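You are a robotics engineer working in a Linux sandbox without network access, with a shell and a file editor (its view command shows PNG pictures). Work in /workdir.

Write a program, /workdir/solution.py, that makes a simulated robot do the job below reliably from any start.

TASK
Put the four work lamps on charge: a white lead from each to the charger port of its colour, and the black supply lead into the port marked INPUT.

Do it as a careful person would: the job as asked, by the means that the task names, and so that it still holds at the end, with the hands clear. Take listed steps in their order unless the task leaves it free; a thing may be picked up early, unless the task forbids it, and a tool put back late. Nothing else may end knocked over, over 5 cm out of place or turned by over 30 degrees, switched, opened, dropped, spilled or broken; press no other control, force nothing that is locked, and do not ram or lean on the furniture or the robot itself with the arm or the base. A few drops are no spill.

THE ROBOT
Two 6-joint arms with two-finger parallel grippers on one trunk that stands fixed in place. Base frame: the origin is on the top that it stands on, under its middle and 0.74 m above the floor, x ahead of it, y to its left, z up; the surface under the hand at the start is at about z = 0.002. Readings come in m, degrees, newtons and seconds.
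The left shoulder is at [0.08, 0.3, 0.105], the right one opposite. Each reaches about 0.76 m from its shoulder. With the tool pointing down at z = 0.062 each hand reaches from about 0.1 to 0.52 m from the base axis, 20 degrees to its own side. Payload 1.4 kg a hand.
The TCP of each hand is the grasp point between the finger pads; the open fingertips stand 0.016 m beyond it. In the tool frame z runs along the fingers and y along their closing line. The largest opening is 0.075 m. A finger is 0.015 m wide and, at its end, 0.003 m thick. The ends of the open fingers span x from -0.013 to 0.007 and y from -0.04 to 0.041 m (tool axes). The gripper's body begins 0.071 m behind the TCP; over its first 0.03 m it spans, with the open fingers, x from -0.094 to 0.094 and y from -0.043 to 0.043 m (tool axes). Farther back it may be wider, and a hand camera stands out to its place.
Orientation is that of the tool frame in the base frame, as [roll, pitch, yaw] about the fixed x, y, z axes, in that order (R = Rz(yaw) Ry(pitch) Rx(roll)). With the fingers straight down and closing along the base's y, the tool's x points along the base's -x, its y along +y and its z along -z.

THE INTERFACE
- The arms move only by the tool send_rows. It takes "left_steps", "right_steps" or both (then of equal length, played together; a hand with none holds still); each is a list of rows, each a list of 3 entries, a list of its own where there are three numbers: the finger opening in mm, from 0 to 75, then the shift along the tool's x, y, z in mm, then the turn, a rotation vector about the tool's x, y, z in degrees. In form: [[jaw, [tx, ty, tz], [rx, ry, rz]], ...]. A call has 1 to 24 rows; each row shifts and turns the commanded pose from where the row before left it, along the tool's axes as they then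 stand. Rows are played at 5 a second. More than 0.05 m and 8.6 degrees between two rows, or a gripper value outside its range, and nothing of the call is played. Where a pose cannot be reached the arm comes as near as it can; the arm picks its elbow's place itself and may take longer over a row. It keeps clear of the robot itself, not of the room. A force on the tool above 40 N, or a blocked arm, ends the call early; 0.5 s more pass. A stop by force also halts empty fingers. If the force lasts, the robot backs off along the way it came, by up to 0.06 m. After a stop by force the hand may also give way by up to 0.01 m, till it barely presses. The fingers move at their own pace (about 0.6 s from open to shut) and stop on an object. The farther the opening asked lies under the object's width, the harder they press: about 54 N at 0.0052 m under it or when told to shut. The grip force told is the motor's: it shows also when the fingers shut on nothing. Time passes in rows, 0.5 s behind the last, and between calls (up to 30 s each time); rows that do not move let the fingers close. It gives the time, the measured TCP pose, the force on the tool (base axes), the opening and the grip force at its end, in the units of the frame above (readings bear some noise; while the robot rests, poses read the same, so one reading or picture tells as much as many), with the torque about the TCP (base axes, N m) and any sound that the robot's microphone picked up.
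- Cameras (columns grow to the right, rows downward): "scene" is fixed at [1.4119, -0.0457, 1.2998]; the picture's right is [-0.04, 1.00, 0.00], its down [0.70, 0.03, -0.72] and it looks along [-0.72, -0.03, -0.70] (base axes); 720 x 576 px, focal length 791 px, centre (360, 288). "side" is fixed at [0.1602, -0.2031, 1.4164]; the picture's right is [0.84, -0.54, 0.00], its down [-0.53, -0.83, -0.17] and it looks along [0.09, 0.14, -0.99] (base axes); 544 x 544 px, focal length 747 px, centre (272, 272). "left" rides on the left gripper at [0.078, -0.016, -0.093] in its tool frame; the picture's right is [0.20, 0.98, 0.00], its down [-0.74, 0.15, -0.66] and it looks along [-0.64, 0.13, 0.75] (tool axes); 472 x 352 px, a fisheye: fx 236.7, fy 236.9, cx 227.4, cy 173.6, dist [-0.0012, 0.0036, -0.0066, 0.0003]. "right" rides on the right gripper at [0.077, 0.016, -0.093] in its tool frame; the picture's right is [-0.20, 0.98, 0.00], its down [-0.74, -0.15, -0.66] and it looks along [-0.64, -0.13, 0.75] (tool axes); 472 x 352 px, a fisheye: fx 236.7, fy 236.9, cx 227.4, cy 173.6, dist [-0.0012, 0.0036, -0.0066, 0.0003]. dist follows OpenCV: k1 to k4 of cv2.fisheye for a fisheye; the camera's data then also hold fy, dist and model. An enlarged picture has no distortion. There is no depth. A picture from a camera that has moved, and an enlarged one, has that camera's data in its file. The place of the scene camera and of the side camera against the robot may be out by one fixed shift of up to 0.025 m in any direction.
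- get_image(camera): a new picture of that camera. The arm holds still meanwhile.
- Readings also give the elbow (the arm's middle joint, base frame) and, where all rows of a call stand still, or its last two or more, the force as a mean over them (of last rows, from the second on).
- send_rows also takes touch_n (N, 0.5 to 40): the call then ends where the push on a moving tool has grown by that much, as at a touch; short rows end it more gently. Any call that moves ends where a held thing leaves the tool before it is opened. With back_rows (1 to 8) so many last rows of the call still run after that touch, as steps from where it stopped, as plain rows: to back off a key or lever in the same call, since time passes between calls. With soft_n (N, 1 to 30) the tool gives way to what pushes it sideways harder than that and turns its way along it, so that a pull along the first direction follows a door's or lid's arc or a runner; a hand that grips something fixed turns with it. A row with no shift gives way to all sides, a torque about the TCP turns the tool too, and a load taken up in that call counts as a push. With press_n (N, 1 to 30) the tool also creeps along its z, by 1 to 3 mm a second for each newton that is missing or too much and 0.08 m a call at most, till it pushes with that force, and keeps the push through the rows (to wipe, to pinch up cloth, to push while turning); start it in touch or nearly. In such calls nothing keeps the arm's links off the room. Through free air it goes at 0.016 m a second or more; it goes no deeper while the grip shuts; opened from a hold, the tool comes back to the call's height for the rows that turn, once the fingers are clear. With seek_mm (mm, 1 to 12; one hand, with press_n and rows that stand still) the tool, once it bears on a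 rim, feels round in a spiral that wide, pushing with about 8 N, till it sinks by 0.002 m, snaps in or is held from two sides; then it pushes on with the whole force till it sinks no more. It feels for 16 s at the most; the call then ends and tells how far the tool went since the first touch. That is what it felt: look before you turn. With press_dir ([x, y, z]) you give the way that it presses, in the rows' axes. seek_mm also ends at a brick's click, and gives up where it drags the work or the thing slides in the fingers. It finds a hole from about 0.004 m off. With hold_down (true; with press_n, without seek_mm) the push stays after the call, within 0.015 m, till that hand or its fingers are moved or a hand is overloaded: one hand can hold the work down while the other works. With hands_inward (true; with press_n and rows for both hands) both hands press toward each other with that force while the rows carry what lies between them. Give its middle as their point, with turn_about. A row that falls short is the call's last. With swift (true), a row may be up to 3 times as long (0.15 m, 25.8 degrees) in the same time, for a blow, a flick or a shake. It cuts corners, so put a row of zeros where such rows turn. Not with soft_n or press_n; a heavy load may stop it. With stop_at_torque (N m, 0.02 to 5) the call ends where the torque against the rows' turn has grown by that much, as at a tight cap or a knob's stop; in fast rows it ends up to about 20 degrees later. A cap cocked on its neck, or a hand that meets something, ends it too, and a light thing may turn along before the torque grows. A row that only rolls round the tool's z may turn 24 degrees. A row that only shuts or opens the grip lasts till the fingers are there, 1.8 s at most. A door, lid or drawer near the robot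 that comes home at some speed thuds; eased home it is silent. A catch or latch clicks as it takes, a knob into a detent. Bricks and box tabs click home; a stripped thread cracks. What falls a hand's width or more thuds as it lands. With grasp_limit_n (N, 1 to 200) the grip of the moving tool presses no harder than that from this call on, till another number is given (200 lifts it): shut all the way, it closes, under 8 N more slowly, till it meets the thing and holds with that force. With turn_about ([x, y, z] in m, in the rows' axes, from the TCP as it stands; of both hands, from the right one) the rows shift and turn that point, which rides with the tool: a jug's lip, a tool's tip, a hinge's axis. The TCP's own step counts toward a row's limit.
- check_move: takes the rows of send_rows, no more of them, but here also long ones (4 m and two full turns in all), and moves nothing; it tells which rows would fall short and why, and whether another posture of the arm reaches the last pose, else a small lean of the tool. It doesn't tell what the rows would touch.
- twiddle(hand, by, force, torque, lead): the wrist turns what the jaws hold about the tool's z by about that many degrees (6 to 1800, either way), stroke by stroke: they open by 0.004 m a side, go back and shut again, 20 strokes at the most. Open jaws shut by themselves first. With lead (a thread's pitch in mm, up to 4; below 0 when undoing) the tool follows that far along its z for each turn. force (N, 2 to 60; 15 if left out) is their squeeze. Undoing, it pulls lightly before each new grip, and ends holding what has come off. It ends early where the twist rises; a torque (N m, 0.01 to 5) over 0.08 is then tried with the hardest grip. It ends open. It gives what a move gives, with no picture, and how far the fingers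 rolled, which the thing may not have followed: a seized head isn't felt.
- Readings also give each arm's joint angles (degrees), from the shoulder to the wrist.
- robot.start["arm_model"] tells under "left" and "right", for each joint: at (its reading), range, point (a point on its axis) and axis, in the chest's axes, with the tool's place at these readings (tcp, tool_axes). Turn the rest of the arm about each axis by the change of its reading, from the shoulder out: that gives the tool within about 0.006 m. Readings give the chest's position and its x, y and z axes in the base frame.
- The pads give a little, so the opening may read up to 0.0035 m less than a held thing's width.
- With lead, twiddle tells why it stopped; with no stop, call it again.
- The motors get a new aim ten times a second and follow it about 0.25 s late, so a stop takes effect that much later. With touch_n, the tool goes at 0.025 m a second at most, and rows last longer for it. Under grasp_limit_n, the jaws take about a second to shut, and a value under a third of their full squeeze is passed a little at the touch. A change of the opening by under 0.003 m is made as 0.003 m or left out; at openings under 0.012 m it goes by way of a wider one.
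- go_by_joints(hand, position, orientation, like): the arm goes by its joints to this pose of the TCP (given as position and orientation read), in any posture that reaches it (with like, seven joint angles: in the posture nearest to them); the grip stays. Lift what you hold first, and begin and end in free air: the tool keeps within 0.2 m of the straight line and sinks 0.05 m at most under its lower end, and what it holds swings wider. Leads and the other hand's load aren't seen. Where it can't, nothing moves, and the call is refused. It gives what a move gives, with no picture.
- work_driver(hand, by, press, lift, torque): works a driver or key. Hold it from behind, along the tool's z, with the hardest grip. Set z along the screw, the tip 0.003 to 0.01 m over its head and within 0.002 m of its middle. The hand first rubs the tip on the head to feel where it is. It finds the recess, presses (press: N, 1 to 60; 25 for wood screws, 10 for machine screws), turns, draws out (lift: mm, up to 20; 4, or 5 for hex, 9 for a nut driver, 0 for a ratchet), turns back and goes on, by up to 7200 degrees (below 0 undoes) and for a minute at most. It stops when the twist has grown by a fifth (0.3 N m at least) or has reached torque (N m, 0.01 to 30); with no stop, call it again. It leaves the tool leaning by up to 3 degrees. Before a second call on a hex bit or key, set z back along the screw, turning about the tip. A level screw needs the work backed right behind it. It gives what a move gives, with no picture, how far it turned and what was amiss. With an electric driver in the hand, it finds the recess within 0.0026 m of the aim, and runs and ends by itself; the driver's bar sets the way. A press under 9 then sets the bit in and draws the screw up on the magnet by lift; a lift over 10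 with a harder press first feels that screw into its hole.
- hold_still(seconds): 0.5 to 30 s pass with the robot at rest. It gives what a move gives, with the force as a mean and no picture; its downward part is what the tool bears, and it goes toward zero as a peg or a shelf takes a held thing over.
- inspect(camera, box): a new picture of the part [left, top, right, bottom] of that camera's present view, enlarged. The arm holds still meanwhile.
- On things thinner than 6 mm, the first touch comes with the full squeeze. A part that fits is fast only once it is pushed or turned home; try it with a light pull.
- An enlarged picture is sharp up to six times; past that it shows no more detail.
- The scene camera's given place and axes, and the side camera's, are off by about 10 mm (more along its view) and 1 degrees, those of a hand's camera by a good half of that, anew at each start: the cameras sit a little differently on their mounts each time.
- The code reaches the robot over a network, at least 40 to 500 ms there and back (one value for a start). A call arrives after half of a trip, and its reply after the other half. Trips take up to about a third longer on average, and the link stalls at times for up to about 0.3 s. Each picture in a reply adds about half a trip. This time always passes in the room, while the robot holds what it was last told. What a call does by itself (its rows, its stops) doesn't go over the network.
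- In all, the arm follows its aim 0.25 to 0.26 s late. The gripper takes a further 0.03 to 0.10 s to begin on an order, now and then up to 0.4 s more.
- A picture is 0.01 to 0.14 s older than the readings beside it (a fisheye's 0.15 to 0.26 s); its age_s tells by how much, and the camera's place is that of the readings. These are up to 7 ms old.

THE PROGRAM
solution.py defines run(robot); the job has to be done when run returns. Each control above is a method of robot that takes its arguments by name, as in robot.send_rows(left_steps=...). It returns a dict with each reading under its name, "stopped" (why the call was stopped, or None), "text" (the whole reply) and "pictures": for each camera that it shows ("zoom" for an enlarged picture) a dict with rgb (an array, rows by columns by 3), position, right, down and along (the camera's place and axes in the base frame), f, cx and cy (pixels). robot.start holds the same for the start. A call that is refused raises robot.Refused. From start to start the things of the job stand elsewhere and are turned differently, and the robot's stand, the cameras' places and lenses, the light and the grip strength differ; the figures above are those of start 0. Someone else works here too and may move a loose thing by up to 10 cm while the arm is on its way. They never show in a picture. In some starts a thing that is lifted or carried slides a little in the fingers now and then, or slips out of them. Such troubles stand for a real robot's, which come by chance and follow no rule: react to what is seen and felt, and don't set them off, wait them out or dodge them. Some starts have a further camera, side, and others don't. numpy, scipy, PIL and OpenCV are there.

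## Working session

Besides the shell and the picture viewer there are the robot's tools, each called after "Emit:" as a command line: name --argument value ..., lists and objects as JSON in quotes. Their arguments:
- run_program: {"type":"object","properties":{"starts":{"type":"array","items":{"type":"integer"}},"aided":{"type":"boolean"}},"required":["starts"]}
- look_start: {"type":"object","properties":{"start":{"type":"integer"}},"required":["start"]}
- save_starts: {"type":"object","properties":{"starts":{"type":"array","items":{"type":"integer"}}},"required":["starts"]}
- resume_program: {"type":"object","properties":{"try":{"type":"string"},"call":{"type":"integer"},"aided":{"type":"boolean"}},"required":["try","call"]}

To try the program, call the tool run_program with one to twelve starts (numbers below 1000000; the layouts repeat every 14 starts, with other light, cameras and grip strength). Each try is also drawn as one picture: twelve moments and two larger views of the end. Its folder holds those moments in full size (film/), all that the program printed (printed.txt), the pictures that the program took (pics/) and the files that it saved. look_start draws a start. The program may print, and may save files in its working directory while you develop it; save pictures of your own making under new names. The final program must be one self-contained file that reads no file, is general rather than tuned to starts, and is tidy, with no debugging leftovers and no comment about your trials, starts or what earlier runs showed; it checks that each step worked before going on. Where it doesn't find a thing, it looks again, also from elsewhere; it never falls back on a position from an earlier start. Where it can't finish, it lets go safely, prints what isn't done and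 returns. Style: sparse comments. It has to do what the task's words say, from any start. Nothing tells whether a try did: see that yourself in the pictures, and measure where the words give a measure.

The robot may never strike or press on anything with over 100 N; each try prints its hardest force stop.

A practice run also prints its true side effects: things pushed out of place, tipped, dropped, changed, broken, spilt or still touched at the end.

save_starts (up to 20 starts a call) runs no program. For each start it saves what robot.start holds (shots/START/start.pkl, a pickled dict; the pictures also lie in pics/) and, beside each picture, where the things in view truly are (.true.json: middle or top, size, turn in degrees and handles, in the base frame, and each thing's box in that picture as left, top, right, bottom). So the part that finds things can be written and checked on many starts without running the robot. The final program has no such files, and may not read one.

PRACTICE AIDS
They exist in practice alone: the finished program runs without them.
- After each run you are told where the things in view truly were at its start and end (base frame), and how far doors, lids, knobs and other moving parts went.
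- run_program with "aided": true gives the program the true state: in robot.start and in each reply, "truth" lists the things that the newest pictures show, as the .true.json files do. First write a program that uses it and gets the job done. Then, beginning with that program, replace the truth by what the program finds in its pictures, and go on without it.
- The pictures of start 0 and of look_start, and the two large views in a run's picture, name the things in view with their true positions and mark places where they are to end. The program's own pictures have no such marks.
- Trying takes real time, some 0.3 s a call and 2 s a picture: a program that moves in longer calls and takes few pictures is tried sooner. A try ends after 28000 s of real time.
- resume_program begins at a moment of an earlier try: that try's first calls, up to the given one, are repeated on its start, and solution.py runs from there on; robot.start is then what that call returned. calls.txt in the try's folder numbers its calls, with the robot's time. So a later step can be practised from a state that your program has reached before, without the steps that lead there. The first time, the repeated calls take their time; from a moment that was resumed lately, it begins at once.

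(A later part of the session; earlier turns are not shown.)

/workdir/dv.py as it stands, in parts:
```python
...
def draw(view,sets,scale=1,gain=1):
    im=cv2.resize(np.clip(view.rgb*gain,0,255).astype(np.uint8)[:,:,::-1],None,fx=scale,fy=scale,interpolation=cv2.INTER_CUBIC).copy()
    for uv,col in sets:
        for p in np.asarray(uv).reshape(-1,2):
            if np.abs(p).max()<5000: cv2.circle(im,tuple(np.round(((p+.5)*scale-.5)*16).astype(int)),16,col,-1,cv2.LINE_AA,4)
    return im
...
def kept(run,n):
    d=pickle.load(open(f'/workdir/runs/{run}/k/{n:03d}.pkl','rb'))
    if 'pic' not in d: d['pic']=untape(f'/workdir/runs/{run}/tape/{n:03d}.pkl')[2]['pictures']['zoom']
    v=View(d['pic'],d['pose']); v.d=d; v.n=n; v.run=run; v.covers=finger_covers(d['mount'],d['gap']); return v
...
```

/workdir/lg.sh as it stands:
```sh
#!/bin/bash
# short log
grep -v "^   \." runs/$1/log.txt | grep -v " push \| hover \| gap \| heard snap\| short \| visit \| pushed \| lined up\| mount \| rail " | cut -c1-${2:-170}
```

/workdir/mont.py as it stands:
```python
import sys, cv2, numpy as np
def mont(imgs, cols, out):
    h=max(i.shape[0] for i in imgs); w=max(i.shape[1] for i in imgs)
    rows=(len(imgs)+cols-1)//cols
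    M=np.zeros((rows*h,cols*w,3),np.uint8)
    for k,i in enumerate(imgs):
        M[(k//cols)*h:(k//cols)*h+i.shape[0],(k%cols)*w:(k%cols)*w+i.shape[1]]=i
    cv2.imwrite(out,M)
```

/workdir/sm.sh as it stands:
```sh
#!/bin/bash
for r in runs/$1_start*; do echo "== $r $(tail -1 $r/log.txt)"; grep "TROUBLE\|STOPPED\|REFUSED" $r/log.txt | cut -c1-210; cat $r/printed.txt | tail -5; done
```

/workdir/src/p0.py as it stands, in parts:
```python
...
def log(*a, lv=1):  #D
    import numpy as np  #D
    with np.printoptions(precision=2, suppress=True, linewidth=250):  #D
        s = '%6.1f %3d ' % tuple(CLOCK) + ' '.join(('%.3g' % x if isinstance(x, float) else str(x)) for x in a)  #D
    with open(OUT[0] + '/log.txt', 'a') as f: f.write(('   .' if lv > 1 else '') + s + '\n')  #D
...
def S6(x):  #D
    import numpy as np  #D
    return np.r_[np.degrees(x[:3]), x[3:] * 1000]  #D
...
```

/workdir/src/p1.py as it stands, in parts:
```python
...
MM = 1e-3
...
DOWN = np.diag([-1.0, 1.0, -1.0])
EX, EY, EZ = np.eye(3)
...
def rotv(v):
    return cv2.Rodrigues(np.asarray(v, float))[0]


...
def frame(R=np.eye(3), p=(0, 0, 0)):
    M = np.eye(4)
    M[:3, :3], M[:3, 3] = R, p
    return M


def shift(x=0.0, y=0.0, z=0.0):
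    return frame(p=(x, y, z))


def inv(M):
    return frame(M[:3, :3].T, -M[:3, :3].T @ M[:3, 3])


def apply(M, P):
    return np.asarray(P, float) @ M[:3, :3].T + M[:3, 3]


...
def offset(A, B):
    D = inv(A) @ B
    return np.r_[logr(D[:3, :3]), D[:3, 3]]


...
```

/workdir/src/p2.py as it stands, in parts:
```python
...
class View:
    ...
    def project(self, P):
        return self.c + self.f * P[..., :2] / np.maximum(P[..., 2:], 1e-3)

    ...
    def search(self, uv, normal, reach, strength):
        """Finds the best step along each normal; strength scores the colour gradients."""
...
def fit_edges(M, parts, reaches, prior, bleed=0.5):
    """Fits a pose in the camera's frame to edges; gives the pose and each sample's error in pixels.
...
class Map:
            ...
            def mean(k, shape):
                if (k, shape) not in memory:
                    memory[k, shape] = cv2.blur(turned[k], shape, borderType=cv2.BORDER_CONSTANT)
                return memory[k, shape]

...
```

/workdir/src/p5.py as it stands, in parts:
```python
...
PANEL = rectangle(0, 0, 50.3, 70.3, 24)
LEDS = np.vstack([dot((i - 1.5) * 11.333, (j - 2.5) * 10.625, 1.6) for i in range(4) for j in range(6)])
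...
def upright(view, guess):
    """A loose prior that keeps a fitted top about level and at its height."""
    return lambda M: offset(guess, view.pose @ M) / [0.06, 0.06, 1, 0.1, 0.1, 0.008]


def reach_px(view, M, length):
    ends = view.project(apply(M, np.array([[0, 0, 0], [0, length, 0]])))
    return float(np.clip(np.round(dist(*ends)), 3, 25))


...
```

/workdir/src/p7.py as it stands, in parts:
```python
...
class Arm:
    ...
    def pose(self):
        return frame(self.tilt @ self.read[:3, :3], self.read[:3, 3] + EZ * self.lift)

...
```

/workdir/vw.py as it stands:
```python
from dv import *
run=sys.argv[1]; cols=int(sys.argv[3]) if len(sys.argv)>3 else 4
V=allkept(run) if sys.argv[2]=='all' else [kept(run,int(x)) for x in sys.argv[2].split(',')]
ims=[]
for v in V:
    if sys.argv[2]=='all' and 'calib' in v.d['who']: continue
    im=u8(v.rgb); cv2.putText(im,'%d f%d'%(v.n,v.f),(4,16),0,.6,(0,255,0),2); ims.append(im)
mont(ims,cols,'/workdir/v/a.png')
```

Emit:
run_program --starts '[40,32,54,45]'

```text
start 40: the program ran to its end; ended at 1127 s after 869 calls; force stops 0; side effects: none; picture: runs/026_start40/film.png
truly, at the start (base frame, m): white lead middle [0.467, -0.361, 0.004]; white flat plug middle [0.359, -0.351, 0.007], turned 99.0 degrees; white round plug middle [0.367, -0.404, 0.007], turned 99.0 degrees; white lead middle [0.451, -0.24, 0.004]; white flat plug middle [0.348, -0.204, 0.007], turned 85.0 degrees; white round plug middle [0.343, -0.258, 0.007], turned 85.0 degrees; white lead middle [0.46, 0.005, 0.004]; white flat plug middle [0.352, -0.008, 0.007], turned 83.0 degrees; white round plug middle [0.358, 0.046, 0.007], turned 83.0 degrees; white lead middle [0.46, 0.17, 0.004]; white flat plug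 middle [0.351, 0.158, 0.007], turned 82.0 degrees; white round plug middle [0.359, 0.212, 0.007], turned 82.0 degrees; black supply lead middle [0.34, -0.03, 0.005]; black round plug middle [0.274, -0.091, 0.007], turned 94.0 degrees; lantern deck middle [0.382, 0.468, 0.028], turned 82.0 degrees; yellow work lamp middle [0.188, -0.252, 0.028], turned 96.0 degrees
truly, at the end (base frame, m): white lead middle [0.331, -0.283, 0.014]; white flat plug middle [0.234, -0.179, 0.028], turned 90.0 degrees; white round plug middle [0.233, -0.384, 0.028], turned 90.0 degrees; white lead middle [0.335, -0.169, 0.013]; white flat plug middle [0.234, -0.083, 0.027], turned 89.0 degrees; white round plug middle [0.233, -0.252, 0.028], turned 91.0 degrees; white lead middle [0.324, -0.024, 0.014]; white flat plug middle [0.234, -0.147, 0.028], turned 90.0 degrees; white round plug middle [0.233, 0.094, 0.027], turned 89.0 degrees; white lead middle [0.349, 0.209, 0.008]; white flat plug middle [0.304, 0.131, 0.007], turned 110.0 degrees; white round plug middle [0.237, 0.179, 0.028], turned 85.0 degrees; black supply lead middle [0.321, -0.056, 0.009]; black round plug middle [0.234, -0.116, 0.028], turned 88.0 degrees; lantern deck middle [0.382, 0.468, 0.028], turned 82.0 degrees; yellow work lamp middle [0.185, -0.252, 0.028], turned 90.0 degrees
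Not plugged in: blue lamp, blue port (last trouble: a plug is not where it lay)

start 32: the program ran to its end; ended at 1344 s after 1075 calls; force stops 0; side effects: none; picture: runs/026_start32/film.png
truly, at the start (base frame, m): white lead middle [0.417, -0.486, 0.004]; white flat plug middle [0.33, -0.431, 0.007], turned 66.0 degrees; white round plug middle [0.304, -0.475, 0.007], turned 73.0 degrees; white lead middle [0.405, -0.38, 0.004]; white flat plug middle [0.326, -0.307, 0.007], turned 59.0 degrees; white round plug middle [0.299, -0.353, 0.007], turned 62.0 degrees; white lead middle [0.419, 0.008, 0.004]; white flat plug middle [0.315, -0.024, 0.007], turned 93.0 degrees; white round plug middle [0.312, 0.03, 0.007], turned 93.0 degrees; white lead middle [0.331, 0.128, 0.004]; white flat plug middle [0.241, 0.066, 0.007], turned 110.0 degrees; white round plug middle [0.222, 0.117, 0.007], turned 110.0 degrees; black supply lead middle [0.348, -0.124, 0.004]; black round plug middle [0.297, -0.184, 0.007], turned 86.0 degrees; lantern deck middle [0.382, 0.368, 0.028], turned 82.0 degrees; led board middle [0.211, 0.282, 0.043], turned 90.0 degrees
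truly, at the end (base frame, m): white lead middle [0.331, -0.377, 0.013]; white flat plug middle [0.234, -0.278, 0.027], turned 92.0 degrees; white round plug middle [0.233, -0.48, 0.028], turned 91.0 degrees; white lead middle [0.333, -0.279, 0.014]; white flat plug middle [0.234, -0.183, 0.028], turned 90.0 degrees; white round plug middle [0.233, -0.371, 0.028], turned 90.0 degrees; white lead middle [0.325, -0.129, 0.015]; white flat plug middle [0.234, -0.247, 0.028], turned 90.0 degrees; white round plug middle [0.233, -0.011, 0.028], turned 90.0 degrees; white lead middle [0.318, -0.016, 0.013]; white flat plug middle [0.234, -0.151, 0.028], turned 90.0 degrees; white round plug middle [0.233, 0.111, 0.028], turned 90.0 degrees; black supply lead middle [0.321, -0.148, 0.008]; black round plug middle [0.233, -0.215, 0.028], turned 91.0 degrees; lantern deck middle [0.382, 0.368, 0.028], turned 82.0 degrees; led board middle [0.211, 0.282, 0.043], turned 90.0 degrees

start 54: the program ran to its end; ended at 792 s after 665 calls; force stops 0; side effects: none; picture: runs/026_start54/film.png
truly, at the start (base frame, m): white lead middle [0.467, -0.361, 0.004]; white flat plug middle [0.359, -0.351, 0.007], turned 99.0 degrees; white round plug middle [0.367, -0.404, 0.007], turned 99.0 degrees; white lead middle [0.451, -0.24, 0.004]; white flat plug middle [0.348, -0.204, 0.007], turned 85.0 degrees; white round plug middle [0.343, -0.258, 0.007], turned 85.0 degrees; white lead middle [0.46, 0.005, 0.004]; white flat plug middle [0.352, -0.008, 0.007], turned 83.0 degrees; white round plug middle [0.358, 0.046, 0.007], turned 83.0 degrees; white lead middle [0.46, 0.17, 0.004]; white flat plug middle [0.351, 0.158, 0.007], turned 82.0 degrees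; white round plug middle [0.359, 0.212, 0.007], turned 82.0 degrees; black supply lead middle [0.34, -0.03, 0.005]; black round plug middle [0.274, -0.091, 0.007], turned 94.0 degrees; lantern deck middle [0.382, 0.468, 0.028], turned 82.0 degrees; led board middle [0.211, 0.382, 0.043], turned 90.0 degrees
truly, at the end (base frame, m): white lead middle [0.331, -0.283, 0.014]; white flat plug middle [0.234, -0.179, 0.028], turned 90.0 degrees; white round plug middle [0.233, -0.384, 0.028], turned 90.0 degrees; white lead middle [0.335, -0.169, 0.013]; white flat plug middle [0.234, -0.083, 0.027], turned 89.0 degrees; white round plug middle [0.233, -0.252, 0.028], turned 90.0 degrees; white lead middle [0.325, -0.028, 0.014]; white flat plug middle [0.234, -0.147, 0.028], turned 90.0 degrees; white round plug middle [0.233, 0.09, 0.028], turned 89.0 degrees; white lead middle [0.319, 0.08, 0.013]; white flat plug middle [0.234, -0.051, 0.027], turned 89.0 degrees; white round plug middle [0.233, 0.211, 0.028], turned 89.0 degrees; black supply lead middle [0.319, -0.06, 0.012]; black round plug middle [0.234, -0.115, 0.027], turned 90.0 degrees; lantern deck middle [0.382, 0.468, 0.028], turned 82.0 degrees; led board middle [0.211, 0.382, 0.043], turned 90.0 degrees

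start 45: the program ran to its end; ended at 860 s after 766 calls; force stops 0; side effects: none; picture: runs/026_start45/film.png
truly, at the start (base frame, m): white lead middle [0.425, -0.378, 0.004]; white flat plug middle [0.316, -0.371, 0.007], turned 101.0 degrees; white round plug middle [0.326, -0.424, 0.007], turned 101.0 degrees; white lead middle [0.408, -0.273, 0.004]; white flat plug middle [0.3, -0.26, 0.007], turned 97.0 degrees; white round plug middle [0.306, -0.313, 0.007], turned 97.0 degrees; white lead middle [0.43, 0.058, 0.004]; white flat plug middle [0.321, 0.054, 0.007], turned 78.0 degrees; white round plug middle [0.332, 0.107, 0.007], turned 78.0 degrees; white lead middle [0.41, 0.198, 0.004]; white flat plug middle [0.3, 0.196, 0.007], turned 77.0 degrees; white round plug middle [0.313, 0.248, 0.007], turned 77.0 degrees; black supply lead middle [0.358, -0.017, 0.004]; black round plug middle [0.326, -0.086, 0.007], turned 91.0 degrees; lantern deck middle [0.382, 0.468, 0.028], turned 82.0 degrees; yellow work lamp middle [0.19, -0.271, 0.028], turned 89.0 degrees
truly, at the end (base frame, m): white lead middle [0.332, -0.278, 0.014]; white flat plug middle [0.234, -0.179, 0.028], turned 90.0 degrees; white round plug middle [0.233, -0.376, 0.028], turned 91.0 degrees; white lead middle [0.334, -0.173, 0.014]; white flat plug middle [0.234, -0.083, 0.027], turned 91.0 degrees; white round plug middle [0.234, -0.266, 0.028], turned 91.0 degrees; white lead middle [0.322, -0.022, 0.014]; white flat plug middle [0.234, -0.147, 0.028], turned 91.0 degrees; white round plug middle [0.233, 0.103, 0.028], turned 90.0 degrees; white lead middle [0.317, 0.084, 0.014]; white flat plug middle [0.234, -0.051, 0.028], turned 90.0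 degrees; white round plug middle [0.233, 0.218, 0.028], turned 90.0 degrees; black supply lead middle [0.321, -0.047, 0.008]; black round plug middle [0.234, -0.116, 0.028], turned 87.0 degrees; lantern deck middle [0.382, 0.468, 0.028], turned 82.0 degrees; yellow work lamp middle [0.185, -0.267, 0.028], turned 90.0 degrees
```

```bash
cd /workdir && ./sm.sh 026 && ./lg.sh 026_start40 | grep -v " snug " | tail -90
```

```text
== runs/026_start32 1343.5 1075 END []
 388.1 202 STOPPED right stopped in row 5 (right hand): the arm was blocked; the commanded pose is now the measured one [] [ 0.3 -1.2 -1.8] 0.0085
 741.1 514 STOPPED right stopped in row 3 (right hand): the arm was blocked (hand on something outside); the commanded pose is now the measured one [] [ 1.3 -0.1  0.1] 0.0082
 745.2 518 STOPPED right stopped in row 7 (right hand): the arm was blocked (hand on something outside); the commanded pose is now the measured one [] [ 1.7 -0.6 -0.3] 0.0082
 757.0 544 STOPPED right stopped in row 7 (right hand): the arm was blocked (hand on something outside); the commanded pose is now the measured one [] [0.9 0.2 0.6] 0.0082
 761.1 548 STOPPED right stopped in row 7 (right hand): the arm was blocked (hand on something outside); the commanded pose is now the measured one [] [ 2.  -0.3  0.8] 0.0082
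 836.2 664 STOPPED right stopped in row 3 (right hand): the arm was blocked (hand on something outside); the commanded pose is now the measured one [] [ 1.4 -0.4  0.2] 0.0088
== runs/026_start40 1126.9 869 END ['blue lamp', 'blue port']
 498.1 450 TROUBLE serve it is not to be seen where it stood serve/insert/press/tip/sight
 609.5 524 TROUBLE serve a plug is not where it lay serve/fetch/pick/refind
 707.3 569 TROUBLE serve the fingers missed a plug serve/fetch/pick
 910.2 740 TROUBLE serve a plug is not where it lay serve/fetch/pick/refind
1019.6 787 TROUBLE serve the fingers missed a plug serve/fetch/pick
1094.2 838 TROUBLE serve a plug is not where it lay serve/fetch/pick/refind
Not plugged in: blue lamp, blue port (last trouble: a plug is not where it lay)
== runs/026_start45  860.3 766 END []
 434.1 342 STOPPED right stopped in row 4 (right hand): the arm was blocked; the commanded pose is now the measured one [] [ 0.5  0.  -1.8] 0.0085
 441.5 356 STOPPED right stopped in row 3 (right hand): the arm was blocked; the commanded pose is now the measured one [] [-0.2  0.  -3. ] 0.0085
== runs/026_start54  791.5 665 END []
 409.3 316 TROUBLE serve a cord holds the plug back serve/insert
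 415.5 322 REFUSED go_by_joints it found no way there; nothing moved
 253.8 192 seated yellow lamp 9.12 1
 253.8 192 SERVE yellow port
 258.3 196 refind flat (335 -204 5, 175) -> (336 -204 5, 175) 0.964
 270.4 204 hold flat [ 0.12 -0.05  0.22  0.37 -0.02  0.32] 1 15.2
 276.2 209 hold flat [ 0.11 -0.    0.12  0.36 -0.04  0.34] 1 14.8
 300.7 241 seated yellow port 4.23 1
 302.7 244 seated yellow port 4.01 1
 331.4 280 seated yellow port 8.86 1
 331.4 280 SERVE green lamp
 341.0 285 refind round (345 53 6, 180) -> (348 44 6, 179) 0.867
 352.6 293 hold round [-0.16  0.16  0.1  -1.53  0.13  0.43] 0.827 8.4
 358.3 298 hold round [-0.29  0.04  0.1  -1.59  0.12  0.26] 0.95 8.4
 387.6 333 seated green lamp 9.72 1
 387.6 333 SERVE green port
 396.4 338 refind flat (344 -1 5, 179) -> (343 -9 6, 173) 0.698
 408.9 346 hold flat [ 0.42 -3.27 -0.59  2.39 -0.07 -1.95] 1 14.8
 415.0 351 hold flat [ 0.47 -3.34 -0.55  2.4  -0.05 -1.98] 0.962 14.8
 452.9 402 seated green port 9.38 1
 452.9 402 SERVE blue lamp
 461.5 407 refind round (345 221 6, 177) -> (347 210 5, 178) 0.836
 473.0 415 hold round [-0.3   0.04 -0.02 -2.01  0.11  0.44] 0.897 8.4
 478.4 420 hold round [-0.42  0.02  0.11 -2.08  0.09  0.29] 0.936 8.4
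 498.1 450 TROUBLE serve it is not to be seen where it stood serve/insert/press/tip/sight
 506.1 455 lay [360. 209.] [360. 209.] 0.135
 514.2 460 SERVE blue lamp
 532.4 471 lamp blue (293 223 54, 3)
 540.1 476 over lamp 0 [  1.4    0.01  -0.24  -7.34   4.53 -35.79]
 542.1 478 over lamp 0 [  0.34  -0.11   0.87  -1.71  -2.6  -22.34]
 543.8 480 over lamp 0 [ -0.29  -0.27  -0.26  -1.19   1.9  -24.29]
 545.5 482 over lamp 0 [  0.26  -0.02  -0.02   0.98  -2.42 -21.99]
 549.2 485 astride [-0.03 -0.22  0.   -0.32  0.23 -0.99] [ 0.33 -0.23  1.88] [-1.   0.9  0.1]
 553.9 488 carried (193 189 120, -0) [ 0.   -0.01 -0.01  0.28 -0.    0.  ] [ 0.8 -0.9 -1.4] 0.0699
 579.4 503 refind flat (323 165 5, 178) -> (338 156 5, -164) 0.891
 596.6 514 lay [310. 129.] [310. 129.] 0
 609.5 524 TROUBLE serve a plug is not where it lay serve/fetch/pick/refind
 663.9 542 pair [18, 72]
 663.9 542 plug flat (292 130 6, -180) 0.966 (221 183 7, 179)
 663.9 542 plug flat (354 -360 7, -172) 0.837 (355 -405 6, -171)
 663.9 542 plug round (221 183 7, 179) 0.828 (292 130 6, -180)
 663.9 542 plug round (355 -405 6, -171) 0.871 (354 -360 7, -172)
 663.9 542 SERVE blue lamp
 674.3 548 refind round (221 183 7, 179) -> (230 179 8, 177) 0.692
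 687.4 557 lay [310. 179.] [340. 169.] 0.263
 696.4 563 refind round (323 169 7, 180) -> (357 169 8, -178) 0.711
 707.3 569 TROUBLE serve the fingers missed a plug serve/fetch/pick
 711.3 572 SERVE red lamp
 718.8 577 refind flat (354 -360 7, -172) -> (345 -353 5, -171) 0.963
 734.4 587 lay [ 310. -331.] [ 310. -331.] 0
 743.3 593 refind round (355 -405 6, -171) -> (354 -405 6, -171) 0.861
 756.0 601 hold round [-0.12  0.44 -0.11 -0.81 -0.06  0.55] 0.976 8.7
 761.6 606 hold round [-0.1   0.35 -0.12 -0.9   0.03  0.27] 0.829 8.7
 788.1 640 seated red lamp 9.29 1
 788.1 640 SERVE red port
 792.5 644 refind flat (293 -331 7, 180) -> (298 -331 5, 180) 0.97
 804.6 652 hold flat [ 0.18  0.32 -0.17 -1.85 -0.04  0.27] 1 15.2
 810.8 657 hold flat [ 0.17  0.29 -0.11 -1.86 -0.01  0.2 ] 0.943 14.8
 839.1 695 seated red port 9.26 1
 839.1 695 SERVE blue lamp
 861.3 707 lamp blue (290 186 54, 5)
 869.1 712 over lamp 0 [ -0.25   0.19  -0.09  -7.4    6.99 -37.48]
 871.1 714 over lamp 0 [ -0.15   0.04   0.41   0.83  -1.76 -24.63]
 872.8 716 over lamp 0 [  0.02   0.11   0.14   0.42   0.53 -22.08]
 875.1 718 astride [ 0.22  0.11  0.1   3.34  0.55 -0.38] [-3.35 -0.53  1.66] [ 0.1 -0.6  0.3]
 880.3 721 carried (190 194 119, 0) [ 0.03 -0.06  0.03  0.55  0.02  0.05] [ 0.2  0.5 -2.5] 0.0699
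 910.2 740 TROUBLE serve a plug is not where it lay serve/fetch/pick/refind
 971.5 758 pair [16]
 971.5 758 plug flat (292 128 5, -165) 0.944 (220 179 10, -179)
 971.5 758 plug round (220 179 10, -179) 0.783 (292 128 5, -165)
 971.5 758 SERVE blue lamp
 982.9 764 refind round (220 179 10, -179) -> (232 177 8, 180) 0.688
 996.4 773 lay [310. 179.] [360. 169.] 0.25
1005.3 779 refind round (343 169 7, 180) -> (368 169 8, 180) 0.663
1019.6 787 TROUBLE serve the fingers missed a plug serve/fetch/pick
1023.7 790 SERVE blue lamp
1044.4 803 lamp blue (316 189 54, 2)
1051.9 808 over lamp 0 [  0.19   0.25  -0.39  -7.62   5.83 -35.72]
1054.0 810 over lamp 0 [  0.42   0.36   0.27   0.88  -2.3  -22.26]
1055.7 812 over lamp 0 [ -0.06   0.07  -0.19   1.12   2.29 -22.64]
1057.4 814 over lamp 0 [ -0.17  -0.04  -0.06  -1.62   0.45 -23.33]
1059.8 816 astride [ 0.32  0.26 -0.24  4.65 -1.09  1.77] [-4.66  1.07 -0.21] [ 1.5  0.4 -0.6]
1064.5 819 carried (189 194 120, 0) [ 0.06  0.02  0.03 -1.08 -0.   -0.01] [-0.6  0.9 -2.5] 0.0699
1094.2 838 TROUBLE serve a plug is not where it lay serve/fetch/pick/refind
1101.9 845 seated green lamp 9.67 1
1108.3 849 seated yellow port 8.58 1
1110.5 852 seated INPUT 8.11 1
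1112.8 855 seated green port 9.22 1
1115.0 858 seated red port 9.23 1
1119.3 863 seated yellow lamp 9.29 1
1123.9 868 seated red lamp 9.35 1
1126.9 869 END ['blue lamp', 'blue port']
```

```bash
cd /workdir && cat > ln.sh <<'E'
#!/bin/bash
# lines of calls a..b
python - "$@" <<'P'
import sys,re
r,a,b=sys.argv[1],int(sys.argv[2]),int(sys.argv[3])
for l in open('/workdir/runs/%s/log.txt'%r):
    m=re.match(r'(   \.)?\s*([\d.]+)\s+(\d+) ',l)
    if m and a<=int(m[3])<=b and (len(sys.argv)<5 or not re.search(sys.argv[4],l)): print(l.rstrip()[:200])
P
E
chmod +x ln.sh; ./ln.sh 026_start40 430 472; python vw.py 026_start40 443,446,449,450,455,463 3
```

```text
   . 488.0 430 move left [241.7  208.67  38.02] err [ 5.2  -0.17  0.72] [-0.3  -0.06 -0.32 -0.71  0.18 -0.38] [ 0.94 -1.71  1.76  0.1   0.11  0.82]
   . 488.0 431 pic 431 left press/tip/sight
   . 488.0 431 tip [0.06 1.31 0.08 0.8  0.21 0.43] F [ 0.8  2.2 -1.2] site [189.12 208.61  53.86] [-0.22  0.55 -0.05]
   . 489.8 434 pic 434 left press/tip/sight
   . 489.8 434 tip [-0.59 -0.49 -6.28  2.78  0.19  0.4 ] F [ 1.6  1.4 -0.4] site [183.97 209.22  54.28] [0.11 0.8  5.83]
 489.8 434 push 5 [0. 0. 0.] [2.78 0.19 0.4 ] [ 1.6  1.4 -0.4]
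   . 491.4 437 pic 437 left press/tip/sight
   . 491.4 437 tip [-0.26 -0.12 -1.36  3.03  0.22  0.43] F [ 8.4 -1.4  1.8] site [184.65 209.27  54.37] [0.13 1.   6.02]
 491.4 437 push 5 [0. 0. 0.] [3.03 0.22 0.43] [ 8.4 -1.4  1.8]
   . 492.9 440 pic 440 left press/tip/sight
   . 492.9 440 tip [-0.26 -0.15 -0.99  3.63  0.22  0.42] F [ 9.2 -1.2  1. ] site [183.87 209.66  54.66] [0.12 1.08 5.94]
 492.9 440 push 8 [0. 0. 0.] [3.63 0.22 0.42] [ 9.2 -1.2  1. ]
   . 494.5 443 pic 443 left press/tip/sight
   . 494.5 443 tip [-0.17 -0.19 -0.77  4.81  0.2   0.42] F [13.4 -1.2  0.6] site [183.19 210.03  54.71] [0.29 1.25 5.82]
 494.5 443 push 11 [0. 0. 0.] [4.81 0.2  0.42] [13.4 -1.2  0.6]
   . 496.0 446 pic 446 left press/tip/sight
   . 496.0 446 tip [-0.17 -0.19 -0.65  5.4   0.2   0.42] F [15.8  1.   0.1] site [182.64 210.33  55.08] [0.39 1.46 5.79]
 496.0 446 push 14 [0. 0. 0.] [5.4  0.2  0.42] [15.8  1.   0.1]
 498.1 448 heard snap
   . 498.1 449 pic 449 left press/tip/sight
   . 498.1 450 pic 450 left press/tip/sight
 498.1 450 TROUBLE serve it is not to be seen where it stood serve/insert/press/tip/sight
   . 502.2 452 move left [259.   206.5   37.44] err [-2.9 -0.1 -0.4] [ 0.12  0.28  0.03  0.55 -0.27  0.48] [-2.29  3.74 -4.47  0.16  0.49 -2.31]
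   . 503.8 453 move left [256.1 206.4  82. ] err [10.1  -5.8  -2.36] [-0.03  0.24 -0.59 -2.18 -0.04  0.2 ] [ 0.   -3.   -7.17 10.17 -0.    0.  ]
   . 506.1 454 move left [395. 209. 100.] err [ 7.3   1.   -4.26] [-0.19  0.71 -0.25 -1.39  0.55  0.  ] [-15.    18.54 -31.11   3.05 -11.9  -22.55]
   . 506.1 455 pic 455 left attempt/put_down/lay
 506.1 455 lay [360. 209.] [360. 209.] 0.135
   . 508.4 456 move left [360.   209.03  32.36] err [-1.1  -0.23  4.98] [-0.08 -0.54 -0.42  0.97 -0.23  0.41] [  1.5   -5.98  23.46 -16.55  -0.75   1.3 ]
   . 510.2 457 move left [360.   209.03  17.36] err [-0.9  -0.13 17.88] [-0.1  -1.82 -1.79  3.21 -0.21  0.39] [ 0.08  1.61  2.51 -4.13  0.23 -0.41]
   . 513.0 459 move left [361.5 208.2  82. ] err [ 1.6  -0.6   3.24] [ 0.05 -0.48 -0.23 -0.11  0.03 -0.05] [-0.   -2.97 -9.72 12.69 -0.   -0.  ]
 514.2 460 SERVE blue lamp
   . 516.5 461 move left [227.64 210.33 100.  ] err [-4.14  1.37  1.34] [ 0.26 -0.37  0.12  0.87  0.05 -0.34] [  8.63 -27.01  26.55   2.05   0.22   8.64]
   . 516.5 462 pic 462 left settle/visit/sight
   . 516.5 463 pic 463 left settle/visit/sight
   . 519.9 464 move left [398.1 294.8 115.7] err [-1.   -1.3   0.04] [ 0.26 -0.27  0.37 -0.13  0.1   0.13] [-23.23  33.73 -42.22   7.51  -0.48 -22.42]
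   . 522.5 465 move right [ 220.   -268.45  150.  ] err [-2.1   0.75  0.76] [ 0.16 -0.76  0.32  0.04 -0.19  0.15] [  8.86 -38.95  37.38   1.45  -0.08   8.68]
   . 522.5 466 pic 466 right visit/find_the_lamps/overview
   . 522.5 466 trim right [ 2.41 -1.87  0.02] -0.735
   . 525.4 467 move right [ 220.   -408.45  150.  ] err [ 2.4  -1.55 -0.63] [ 0.01  0.48 -0.27 -0.35  0.15  0.05] [-36.51   5.59  -3.98  -1.74   1.09 -36.48]
   . 525.4 468 pic 468 right visit/find_the_lamps/overview
   . 525.4 468 trim right [ 1.57 -3.14  0.06] -1.57
   . 528.9 469 move right [ 398.1 -294.9  123.1] err [-1.7   0.7   1.33] [ 0.09 -0.76  0.76 -0.34 -0.08 -0.04] [ 27.04  36.82 -37.56   4.41  -2.14  27.3 ]
   . 532.4 470 move left [220.    31.55 150.  ] err [-0.2   0.05  0.54] [-0.17 -0.15  0.11 -0.13 -0.43 -0.49] [51.69 -8.63  3.97  5.82 -0.46 51.61]
   . 532.4 471 pic 471 left visit/find_the_lamps/overview
   . 532.4 471 trim left [-1.59  0.42  0.01] -1.82
 532.4 471 lamp blue (293 223 54, 3)
   . 535.6 472 move left [337.61 222.8  100.  ] err [ 1.99  2.   -1.62] [-0.28  0.07  0.23 -0.58  0.39  0.14] [-38.84  -3.44  15.56 -13.87   0.96 -38.55]
```

View /workdir/v/a.png

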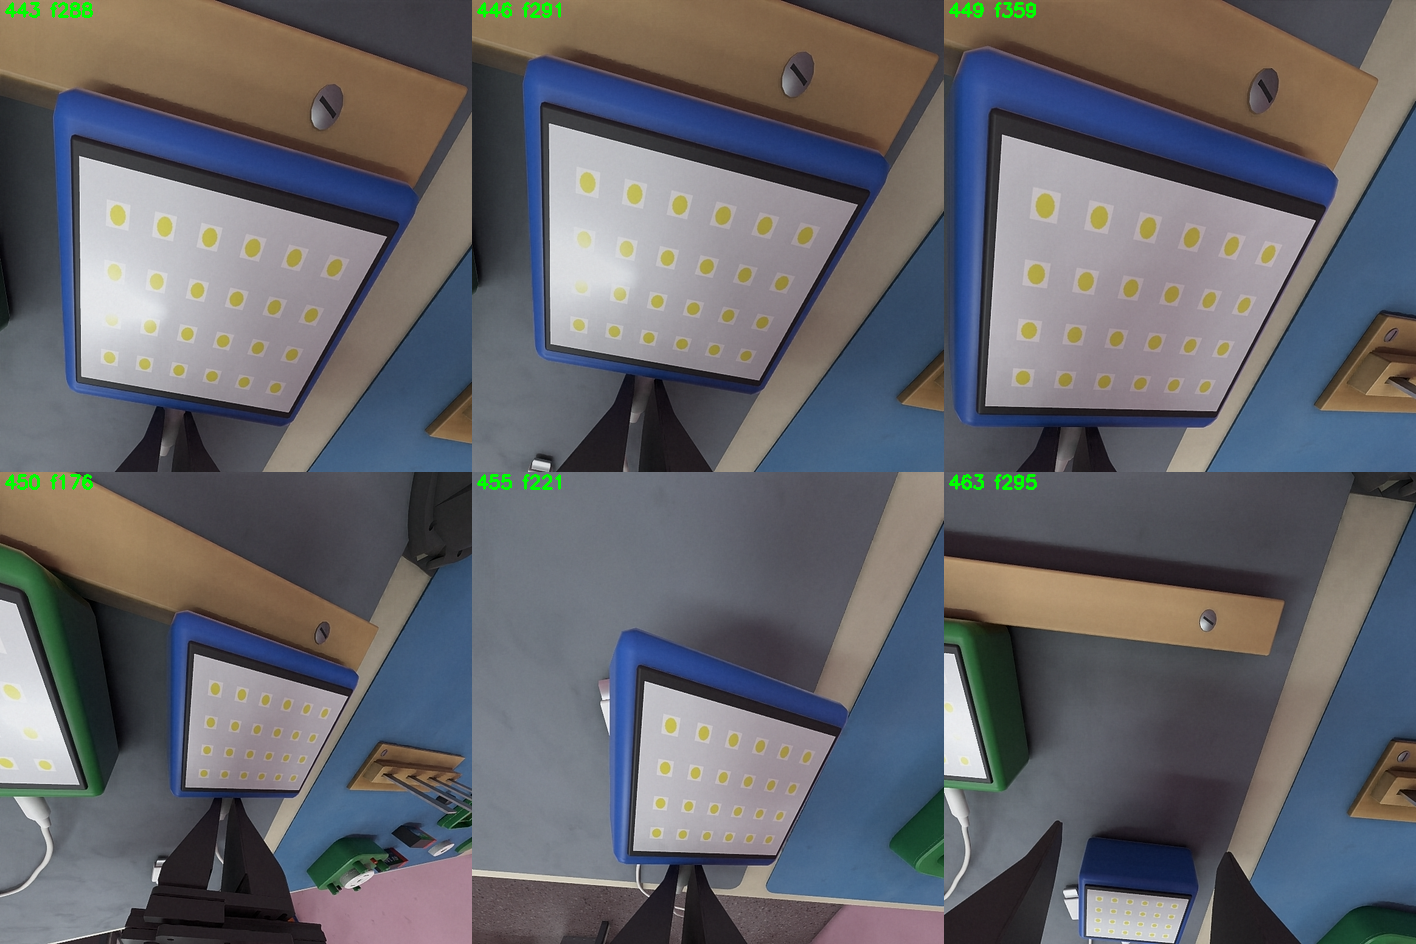

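```bash
cd /workdir && cat > t52.py <<'E'
from dv import *
guess=frame(rotv(np.radians([0.39,1.46,5.79])),np.array([182.64,210.33,55.08])/1000)
for n in (446,449,450):
    v=kept('026_start40',n)
    print(n,'tool',S6(offset(frame(DOWN),v.pose@inv(v.d['mount']))))
    for roll in (0,-0.15,0.15,-0.25,0.25):
        g=guess@shift(0.035,0,-0.026)@frame(rotv(EX*roll))@shift(-0.035,0,0.026)
        M=inv(v.pose)@g; wide=reach_px(v,M,6*MM)
        M,e=fit_edges(M,lambda M:[(v,PANEL,leaves_white)],(wide,wide,wide//2+1,3),upright(v,g))
        print('  ',roll,wide,S6(offset(np.eye(4),v.pose@M)),len(e),(e<1.3).mean())
E
python t52.py; grep -h " tip " runs/02[56]_start*/log.txt | grep -o "site.*" | tr -d '[]' | awk '{r=$5<0?-$5:$5; p=$6<0?-$6:$6; if (r>4||p>4) print}' | head -40
```

```text
446 tool [  -0.11    1.66   -5.03 -235.6   215.5   -38.54]
   0 22.0 [  0.47   1.58   5.79 182.7  210.35  54.85] 96 1.0
   -0.15 20.0 [  0.43   1.6    5.78 182.7  210.36  54.86] 96 1.0
   0.15 22.0 [  0.51   1.57   5.79 182.7  210.34  54.85] 96 1.0
   -0.25 19.0 [-14.41   1.06   6.21 181.58 219.66  50.47] 96 0.65625
   0.25 22.0 [  0.53   1.55   5.79 182.7  210.34  54.83] 96 1.0
449 tool [ -16.46    3.13   -5.02 -233.4   207.7   -38.24]
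   0 21.0 [  2.8    1.13   5.32 182.45 211.85  55.32] 94 0.6063829787234043
   -0.15 19.0 [-10.14  -0.81   5.57 182.36 213.5   54.25] 92 0.6304347826086957
   0.15 24.0 [ 10.03  -0.49   4.96 183.02 205.94  56.62] 94 0.8297872340425532
   -0.25 16.0 [-15.14  -0.84   5.68 181.92 218.23  53.39] 91 0.6923076923076923
   0.25 25.0 [ 10.69  -0.52   4.91 183.01 205.98  56.25] 94 0.8297872340425532
450 tool [ -16.46    3.13   -5.02 -233.4   207.7   -38.24]
   0 11.0 [  8.28  -0.31   4.84 183.06 205.99  57.41] 94 0.7978723404255319
   -0.15 9.0 [ -9.51  -0.6    5.34 182.34 214.05  53.4 ] 93 0.6989247311827957
   0.15 12.0 [  9.26  -0.31   4.82 183.03 206.07  56.84] 94 0.7978723404255319
   -0.25 8.0 [-15.17  -0.61   5.5  181.97 218.39  53.38] 92 0.7065217391304348
   0.25 12.0 [ 10.06  -0.33   4.79 183.01 206.13  56.37] 94 0.7978723404255319
site  179.16 -375.41   56.86 -3.04  4.57 -2.9 
```

```bash
cd /workdir && python - <<'E'
import glob,re
for r in sorted(glob.glob('/workdir/runs/02[256]_start*')):
    L=open(r+'/log.txt').read().splitlines(); name=''
    for i,l in enumerate(L):
        if 'SERVE' in l: name=l.split('SERVE')[1]
        if 'heard snap' in l and 'lamp' in name:
            out=[];last=''
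            for m in L[max(0,i-8):i+14]:
                if ' tip ' in m: last=m.split('] [')[-1].strip(' ]').split()[0]
                if ' push ' in m: out.append('%s/%s d%s r%s'%(m.split()[3],m.split('[')[1].split()[0],m.split('[')[2].split()[0],last))
                if 'snap' in m: out.append('SNAP')
            if any('0.33' in o or '0.16' in o for o in out): print(r[-11:],name,' | '.join(out))
E
```

```text
022_start30  blue lamp 8/0. d3.7 r-0.08 | 11/0. d3.91 r0.03 | 14/0. d4.52 r0.01 | SNAP | 17/-0.33 d9.3 r0.55 | 17/0. d9.25 r-1.49
022_start32  yellow lamp 13/0. d7.63 r-0.76 | SNAP | 16/-0.33 d8.94 r-1.05 | 16/0. d9.37 r-0.77
022_start32  red lamp 17/-0.33 d5.45 r-0.58 | 17/0. d6.63 r-0.7 | 17/0.33 d7.55 r-0.34 | SNAP | 17/0. d9.28 r-0.6
022_start33  yellow lamp 15/0. d4.11 r0.76 | 18/0.33 d6.52 r2.08 | SNAP | 16/0. d9.22 r1.88
022_start33  red lamp 17/-0.33 d5.5 r-0.61 | 17/0. d7.81 r-0.51 | SNAP | 17/0. d8.06 r-0.02 | 20/0. d9.42 r-0.04
022_start33  green lamp 8/0. d2.55 r0.6 | 11/0. d3.45 r0.65 | 14/0. d4.26 r0.81 | SNAP | 17/-0.33 d9.37 r1.24 | 17/0. d9.39 r0.8
022_start33  blue lamp 8/0. d2.63 r0.2 | 11/0. d3.86 r0.34 | 14/0. d4.3 r0.43 | SNAP | 17/-0.33 d9.33 r1.14 | 17/0. d9.34 r0.47
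022_start35  yellow lamp 15/0. d7.62 r0.59 | 15/0. d7.67 r0.64 | SNAP | 18/0.33 d9.32 r1.01 | 16/0. d9.29 r0.68
022_start35  blue lamp 8/0. d2.67 r-0.07 | 11/0. d4.02 r-0.03 | 14/0. d4.55 r-0.07 | SNAP | 17/-0.33 d9.4 r-0. | 17/0. d9.43 r-0.02
022_start37  yellow lamp 8/0. d3.57 r0.16 | SNAP | 7/0.33 d8.33 r1.67 | 7/0. d9.34 r1.34
022_start37  red lamp 17/0. d7.4 r | 17/0. d7.6 r0.01 | SNAP | 20/-0.33 d9.32 r-0.2 | 20/0. d9.4 r-0.35
022_start37  green lamp 14/0. d4.02 r0.39 | 17/-0.33 d5.73 r0.75 | 17/0. d7.85 r0.35 | SNAP | 17/0.33 d9.44 r0.03 | 17/0. d9.41 r0.46
022_start37  blue lamp 8/0. d2.86 r0.18 | 11/0. d3.78 r0.25 | 14/0. d4.59 r0.28 | SNAP | 17/-0.33 d9.43 r0.57 | 17/0. d9.42 r0.48
022_start38  yellow lamp 15/0. d4.97 r0.14 | SNAP | 16/0.33 d8.35 r-0.47 | 14/0. d9.31 r0.26
022_start38  red lamp 8/0. d3.65 r0.22 | 11/0. d4.46 r0.34 | 14/0. d5.29 r0.39 | SNAP | 17/-0.33 d9.43 r0.94 | 17/0. d9.45 r0.51
022_start38  green lamp 8/0. d3.67 r0.07 | 11/0. d4.13 r0.05 | 14/0. d4.72 r0.14 | SNAP | 17/-0.33 d9.58 r0.18 | 17/0. d9.52 r0.08
025_start28  red lamp 8/0. d3.5 r0.1 | 11/0. d4.27 r0.18 | 14/0. d4.87 r0.23 | SNAP | 17/-0.33 d9.53 r0.29 | 17/0. d9.55 r0.33
025_start28  blue lamp 8/0. d2.96 r0.12 | 11/0. d3.9 r0.16 | 14/0. d4.38 r0.24 | SNAP | 17/-0.33 d9.37 r0.57 | 17/0. d9.35 r0.4
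025_start29  green lamp 11/0. d3.53 r-0.51 | 14/0. d4.1 r-0.63 | 17/-0.33 d5.5 r-0.71 | SNAP | 17/0. d9.46 r-0.82
025_start29  yellow lamp 8/-0.33 d6.74 r-0.17 | SNAP | 14/0. d9.39 r0.48
025_start29  red lamp 8/0. d2.87 r-0.11 | 11/0. d3.99 r-0.23 | 14/0. d4.81 r-0.28 | SNAP | 17/-0.33 d9.38 r-0.55 | 17/0. d9.45 r-0.23
025_start29  blue lamp 8/0. d3.58 r-0.42 | 11/0. d4.57 r-0.59 | 14/0. d5.2 r-0.75 | SNAP | 17/-0.33 d9.5 r-1.28 | 17/0. d9.55 r-0.83
025_start32  yellow lamp 8/0.33 d5.57 r-2.52 | SNAP | 12/0. d9.39 r-0.98
025_start32  red lamp 11/0. d3.32 r-0.37 | 14/0. d3.98 r-0.5 | 17/-0.33 d5.66 r-0.49 | SNAP | 17/0. d9.33 r-0.66
025_start32  blue lamp 11/0. d3.54 r | 14/0. d3.94 r0. | 16/-0.33 d5.41 r0.06 | SNAP | 17/0. d8.75 r-0.13
025_start34  yellow lamp 10/-0.33 d5.49 r0.59 | 16/0. d6.9 r-0.1 | SNAP | 16/0.33 d9.41 r-0.48 | 16/0. d9.38 r-0.13
025_start34  blue lamp 8/0. d3.09 r-0.43 | 11/0. d3.94 r-0.49 | 14/0. d4.27 r-0.58 | SNAP | 17/-0.33 d9.41 r-0.58 | 17/0. d9.3 r-2.73
025_start36  yellow lamp 8/-0.33 d6.11 r0.19 | SNAP | 14/0. d9.34 r0.86
025_start36  red lamp 8/0. d2.83 r-0.29 | 11/0. d3.69 r-0.27 | 14/0. d4.36 r-0.37 | SNAP | 17/-0.33 d8.29 r-0.63 | 17/0. d9.5 r-0.34
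025_start36  green lamp 11/0. d3.66 r-1. | 14/0. d4.09 r-1.25 | 17/-0.33 d5.56 r-1.43 | SNAP | 17/0. d9.46 r-1.63
025_start36  blue lamp 14/0. d3.94 r-1.67 | 17/-0.33 d5.39 r-2.49 | 17/0. d7.15 r-1.97 | SNAP | 17/0.33 d9.34 r-1.07 | 16/0. d9.47 r-1.83
025_start39  yellow lamp 8/0. d3.53 r-0.16 | 11/0. d4.44 r-0.25 | 14/0. d5.41 r-0.34 | SNAP | 17/-0.33 d9.41 r0.82 | 16/0. d9.31 r-0.37
025_start39  green lamp 8/0. d3.42 r0.56 | 11/0. d4.46 r0.59 | 14/0. d5.39 r0.74 | SNAP | 17/-0.33 d9.31 r1.22 | 17/0. d9.45 r0.83
025_start39  red lamp 8/0. d2.52 r0.26 | 11/0. d3.59 r0.28 | 14/0. d4.09 r0.39 | SNAP | 17/-0.33 d9.46 r1.58 | 17/0. d9.36 r0.5
025_start40  yellow lamp 11/0. d4.46 r0.03 | 14/0. d5.48 r0.01 | SNAP | 12/-0.33 d9.4 r0.89 | 16/0. d9.42 r0.03
025_start40  blue lamp 8/0. d3.61 r0.24 | 11/0. d4.43 r0.39 | 14/0. d5.56 r0.45 | SNAP | 17/-0.33 d9.27 r1.22 | 17/0. d9.48 r0.63
025_start41  yellow lamp 8/-0.33 d6.62 r1.37 | 12/0. d7.08 r0.75 | SNAP | 16/0.33 d7.8 r0.66 | 16/0. d8.35 r0.98 | 16/0. d8.45 r0.99
025_start41  green lamp 8/0. d3.68 r0.41 | 11/0. d4.52 r0.46 | 14/0. d5.38 r0.63 | SNAP | 17/-0.33 d9.31 r0.92 | 17/0. d9.32 r0.62
026_start32  yellow lamp 12/0. d6.79 r-0.66 | 16/-0.33 d7.92 r-0.96 | SNAP | 16/0. d9.32 r-0.77
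026_start32  red lamp 11/0. d3.59 r-0.25 | 14/0. d4.14 r-0.34 | 17/-0.33 d5.84 r-0.37 | SNAP | 17/0. d9.49 r-0.61
026_start32  blue lamp 14/0. d4.04 r0.02 | 17/-0.33 d5.64 r0.08 | 17/0. d7.48 r-0.07 | SNAP | 17/0.33 d8.86 r-0.24 | 17/0. d9.53 r0.14
026_start40  yellow lamp 8/0. d3.5 r | 11/0. d4.64 r-0.06 | 14/0. d5.53 r-0.08 | SNAP | 14/-0.33 d9.43 r0.78 | 16/0. d9.46 r-0.09
026_start45  green lamp 8/0. d3.31 r0.04 | 11/0. d4.06 r-0.05 | 14/0. d5.05 r-0.05 | SNAP | 17/-0.33 d9.47 r0.75 | 17/0. d9.57 r-0.14
026_start45  yellow lamp 16/0. d5.47 r | 16/0.33 d5.91 r0.52 | SNAP | 16/0. d8.36 r0.48 | 14/0. d8.43 r0.22 | 16/0. d8.41 r0.39
026_start45  red lamp 11/0. d4.38 r0.03 | 11/0. d4.58 r-0. | 14/0. d5.02 r0.05 | SNAP | 17/-0.33 d9.46 r0.59 | 14/0. d9.4 r-0.2
026_start45  blue lamp 8/0. d2.83 r-0.05 | 11/0. d3.69 r-0.12 | 14/0. d4.49 r-0.07 | SNAP | 17/-0.33 d9.43 r-0.08 | 17/0. d9.48 r-0.02
026_start54  yellow lamp 14/0. d4.83 r | 14/-0.33 d7.31 r0.47 | SNAP | 16/0. d9.44 r0.03
026_start54  green lamp 11/0. d3.97 r0.43 | 14/0. d5. r0.51 | 17/-0.33 d7.59 r0.98 | SNAP | 17/0. d9.64 r0.38
026_start54  blue lamp 8/0. d3.61 r0.33 | 11/0. d4.41 r0.4 | 14/0. d5.6 r0.55 | SNAP | 17/-0.33 d9.37 r1.12 | 17/0. d9.56 r0.62
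```

```bash
cd /workdir && cat > t52.py <<'E'
from dv import *
guess=frame(rotv(np.radians([0.39,1.46,5.79])),np.array([182.64,210.33,55.08])/1000)
ims=[]
for n in (446,449,450):
    v=kept('026_start40',n); best=None
    for roll in (0,-0.15,0.15,-0.3,0.3):
        g=guess@shift(0.035,0,-0.026)@frame(rotv(EX*roll))@shift(-0.035,0,0.026)
        M=inv(v.pose)@g; wide=reach_px(v,M,6*MM)
        M,e=fit_edges(M,lambda M:[(v,PANEL,leaves_white)],(wide,wide,wide,wide//2+1,3),lambda M: offset(g,v.pose@M)/[.3,.3,1,.1,.1,.03])
        print(n,roll,wide,S6(offset(np.eye(4),v.pose@M)),len(e),(e<1.3).mean())
        if best is None or (e<1.3).mean()>best[0]: best=(e<1.3).mean(),M
    ims.append(draw(v,[(v.project(apply(best[1],np.vstack([PANEL,LEDS])[:,:3])),(0,0,255)),(v.project(apply(inv(v.pose)@guess,PANEL[:,:3])),(0,255,0))],1.3))
mont(ims,3,'v/a.png')
E
python t52.py
```

```text
446 0 22.0 [  0.47   1.58   5.79 182.7  210.35  54.85] 96 1.0
446 -0.15 20.0 [  0.47   1.59   5.79 182.7  210.35  54.85] 96 1.0
446 0.15 22.0 [  0.47   1.58   5.79 182.7  210.35  54.85] 96 1.0
446 -0.3 18.0 [-14.68   1.05   6.22 181.59 219.66  50.69] 96 0.6458333333333334
446 0.3 22.0 [  0.48   1.58   5.79 182.7  210.35  54.85] 96 1.0
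449 0 21.0 [  0.6    9.07   5.37 182.98 205.16  59.09] 93 0.6559139784946236
449 -0.15 19.0 [ -9.21  -0.8    5.55 182.26 214.13  53.01] 93 0.6236559139784946
449 0.15 24.0 [ 10.06  -0.52   4.95 183.02 205.94  56.61] 94 0.8297872340425532
449 -0.3 15.0 [-15.3   -0.86   5.68 181.94 218.09  53.63] 91 0.6813186813186813
449 0.3 25.0 [ 10.09  -0.51   4.95 183.02 205.94  56.59] 94 0.8297872340425532
450 0 11.0 [  8.88  -0.36   4.82 183.04 206.04  57.07] 94 0.8085106382978723
450 -0.15 9.0 [ -9.52  -0.6    5.34 182.34 214.05  53.4 ] 93 0.6989247311827957
450 0.15 12.0 [  9.23  -0.35   4.82 183.02 206.06  56.88] 94 0.7978723404255319
450 -0.3 8.0 [-15.16  -0.62   5.49 181.97 218.41  53.34] 91 0.7032967032967034
450 0.3 12.0 [  9.29  -0.35   4.82 183.02 206.06  56.84] 94 0.8085106382978723
```

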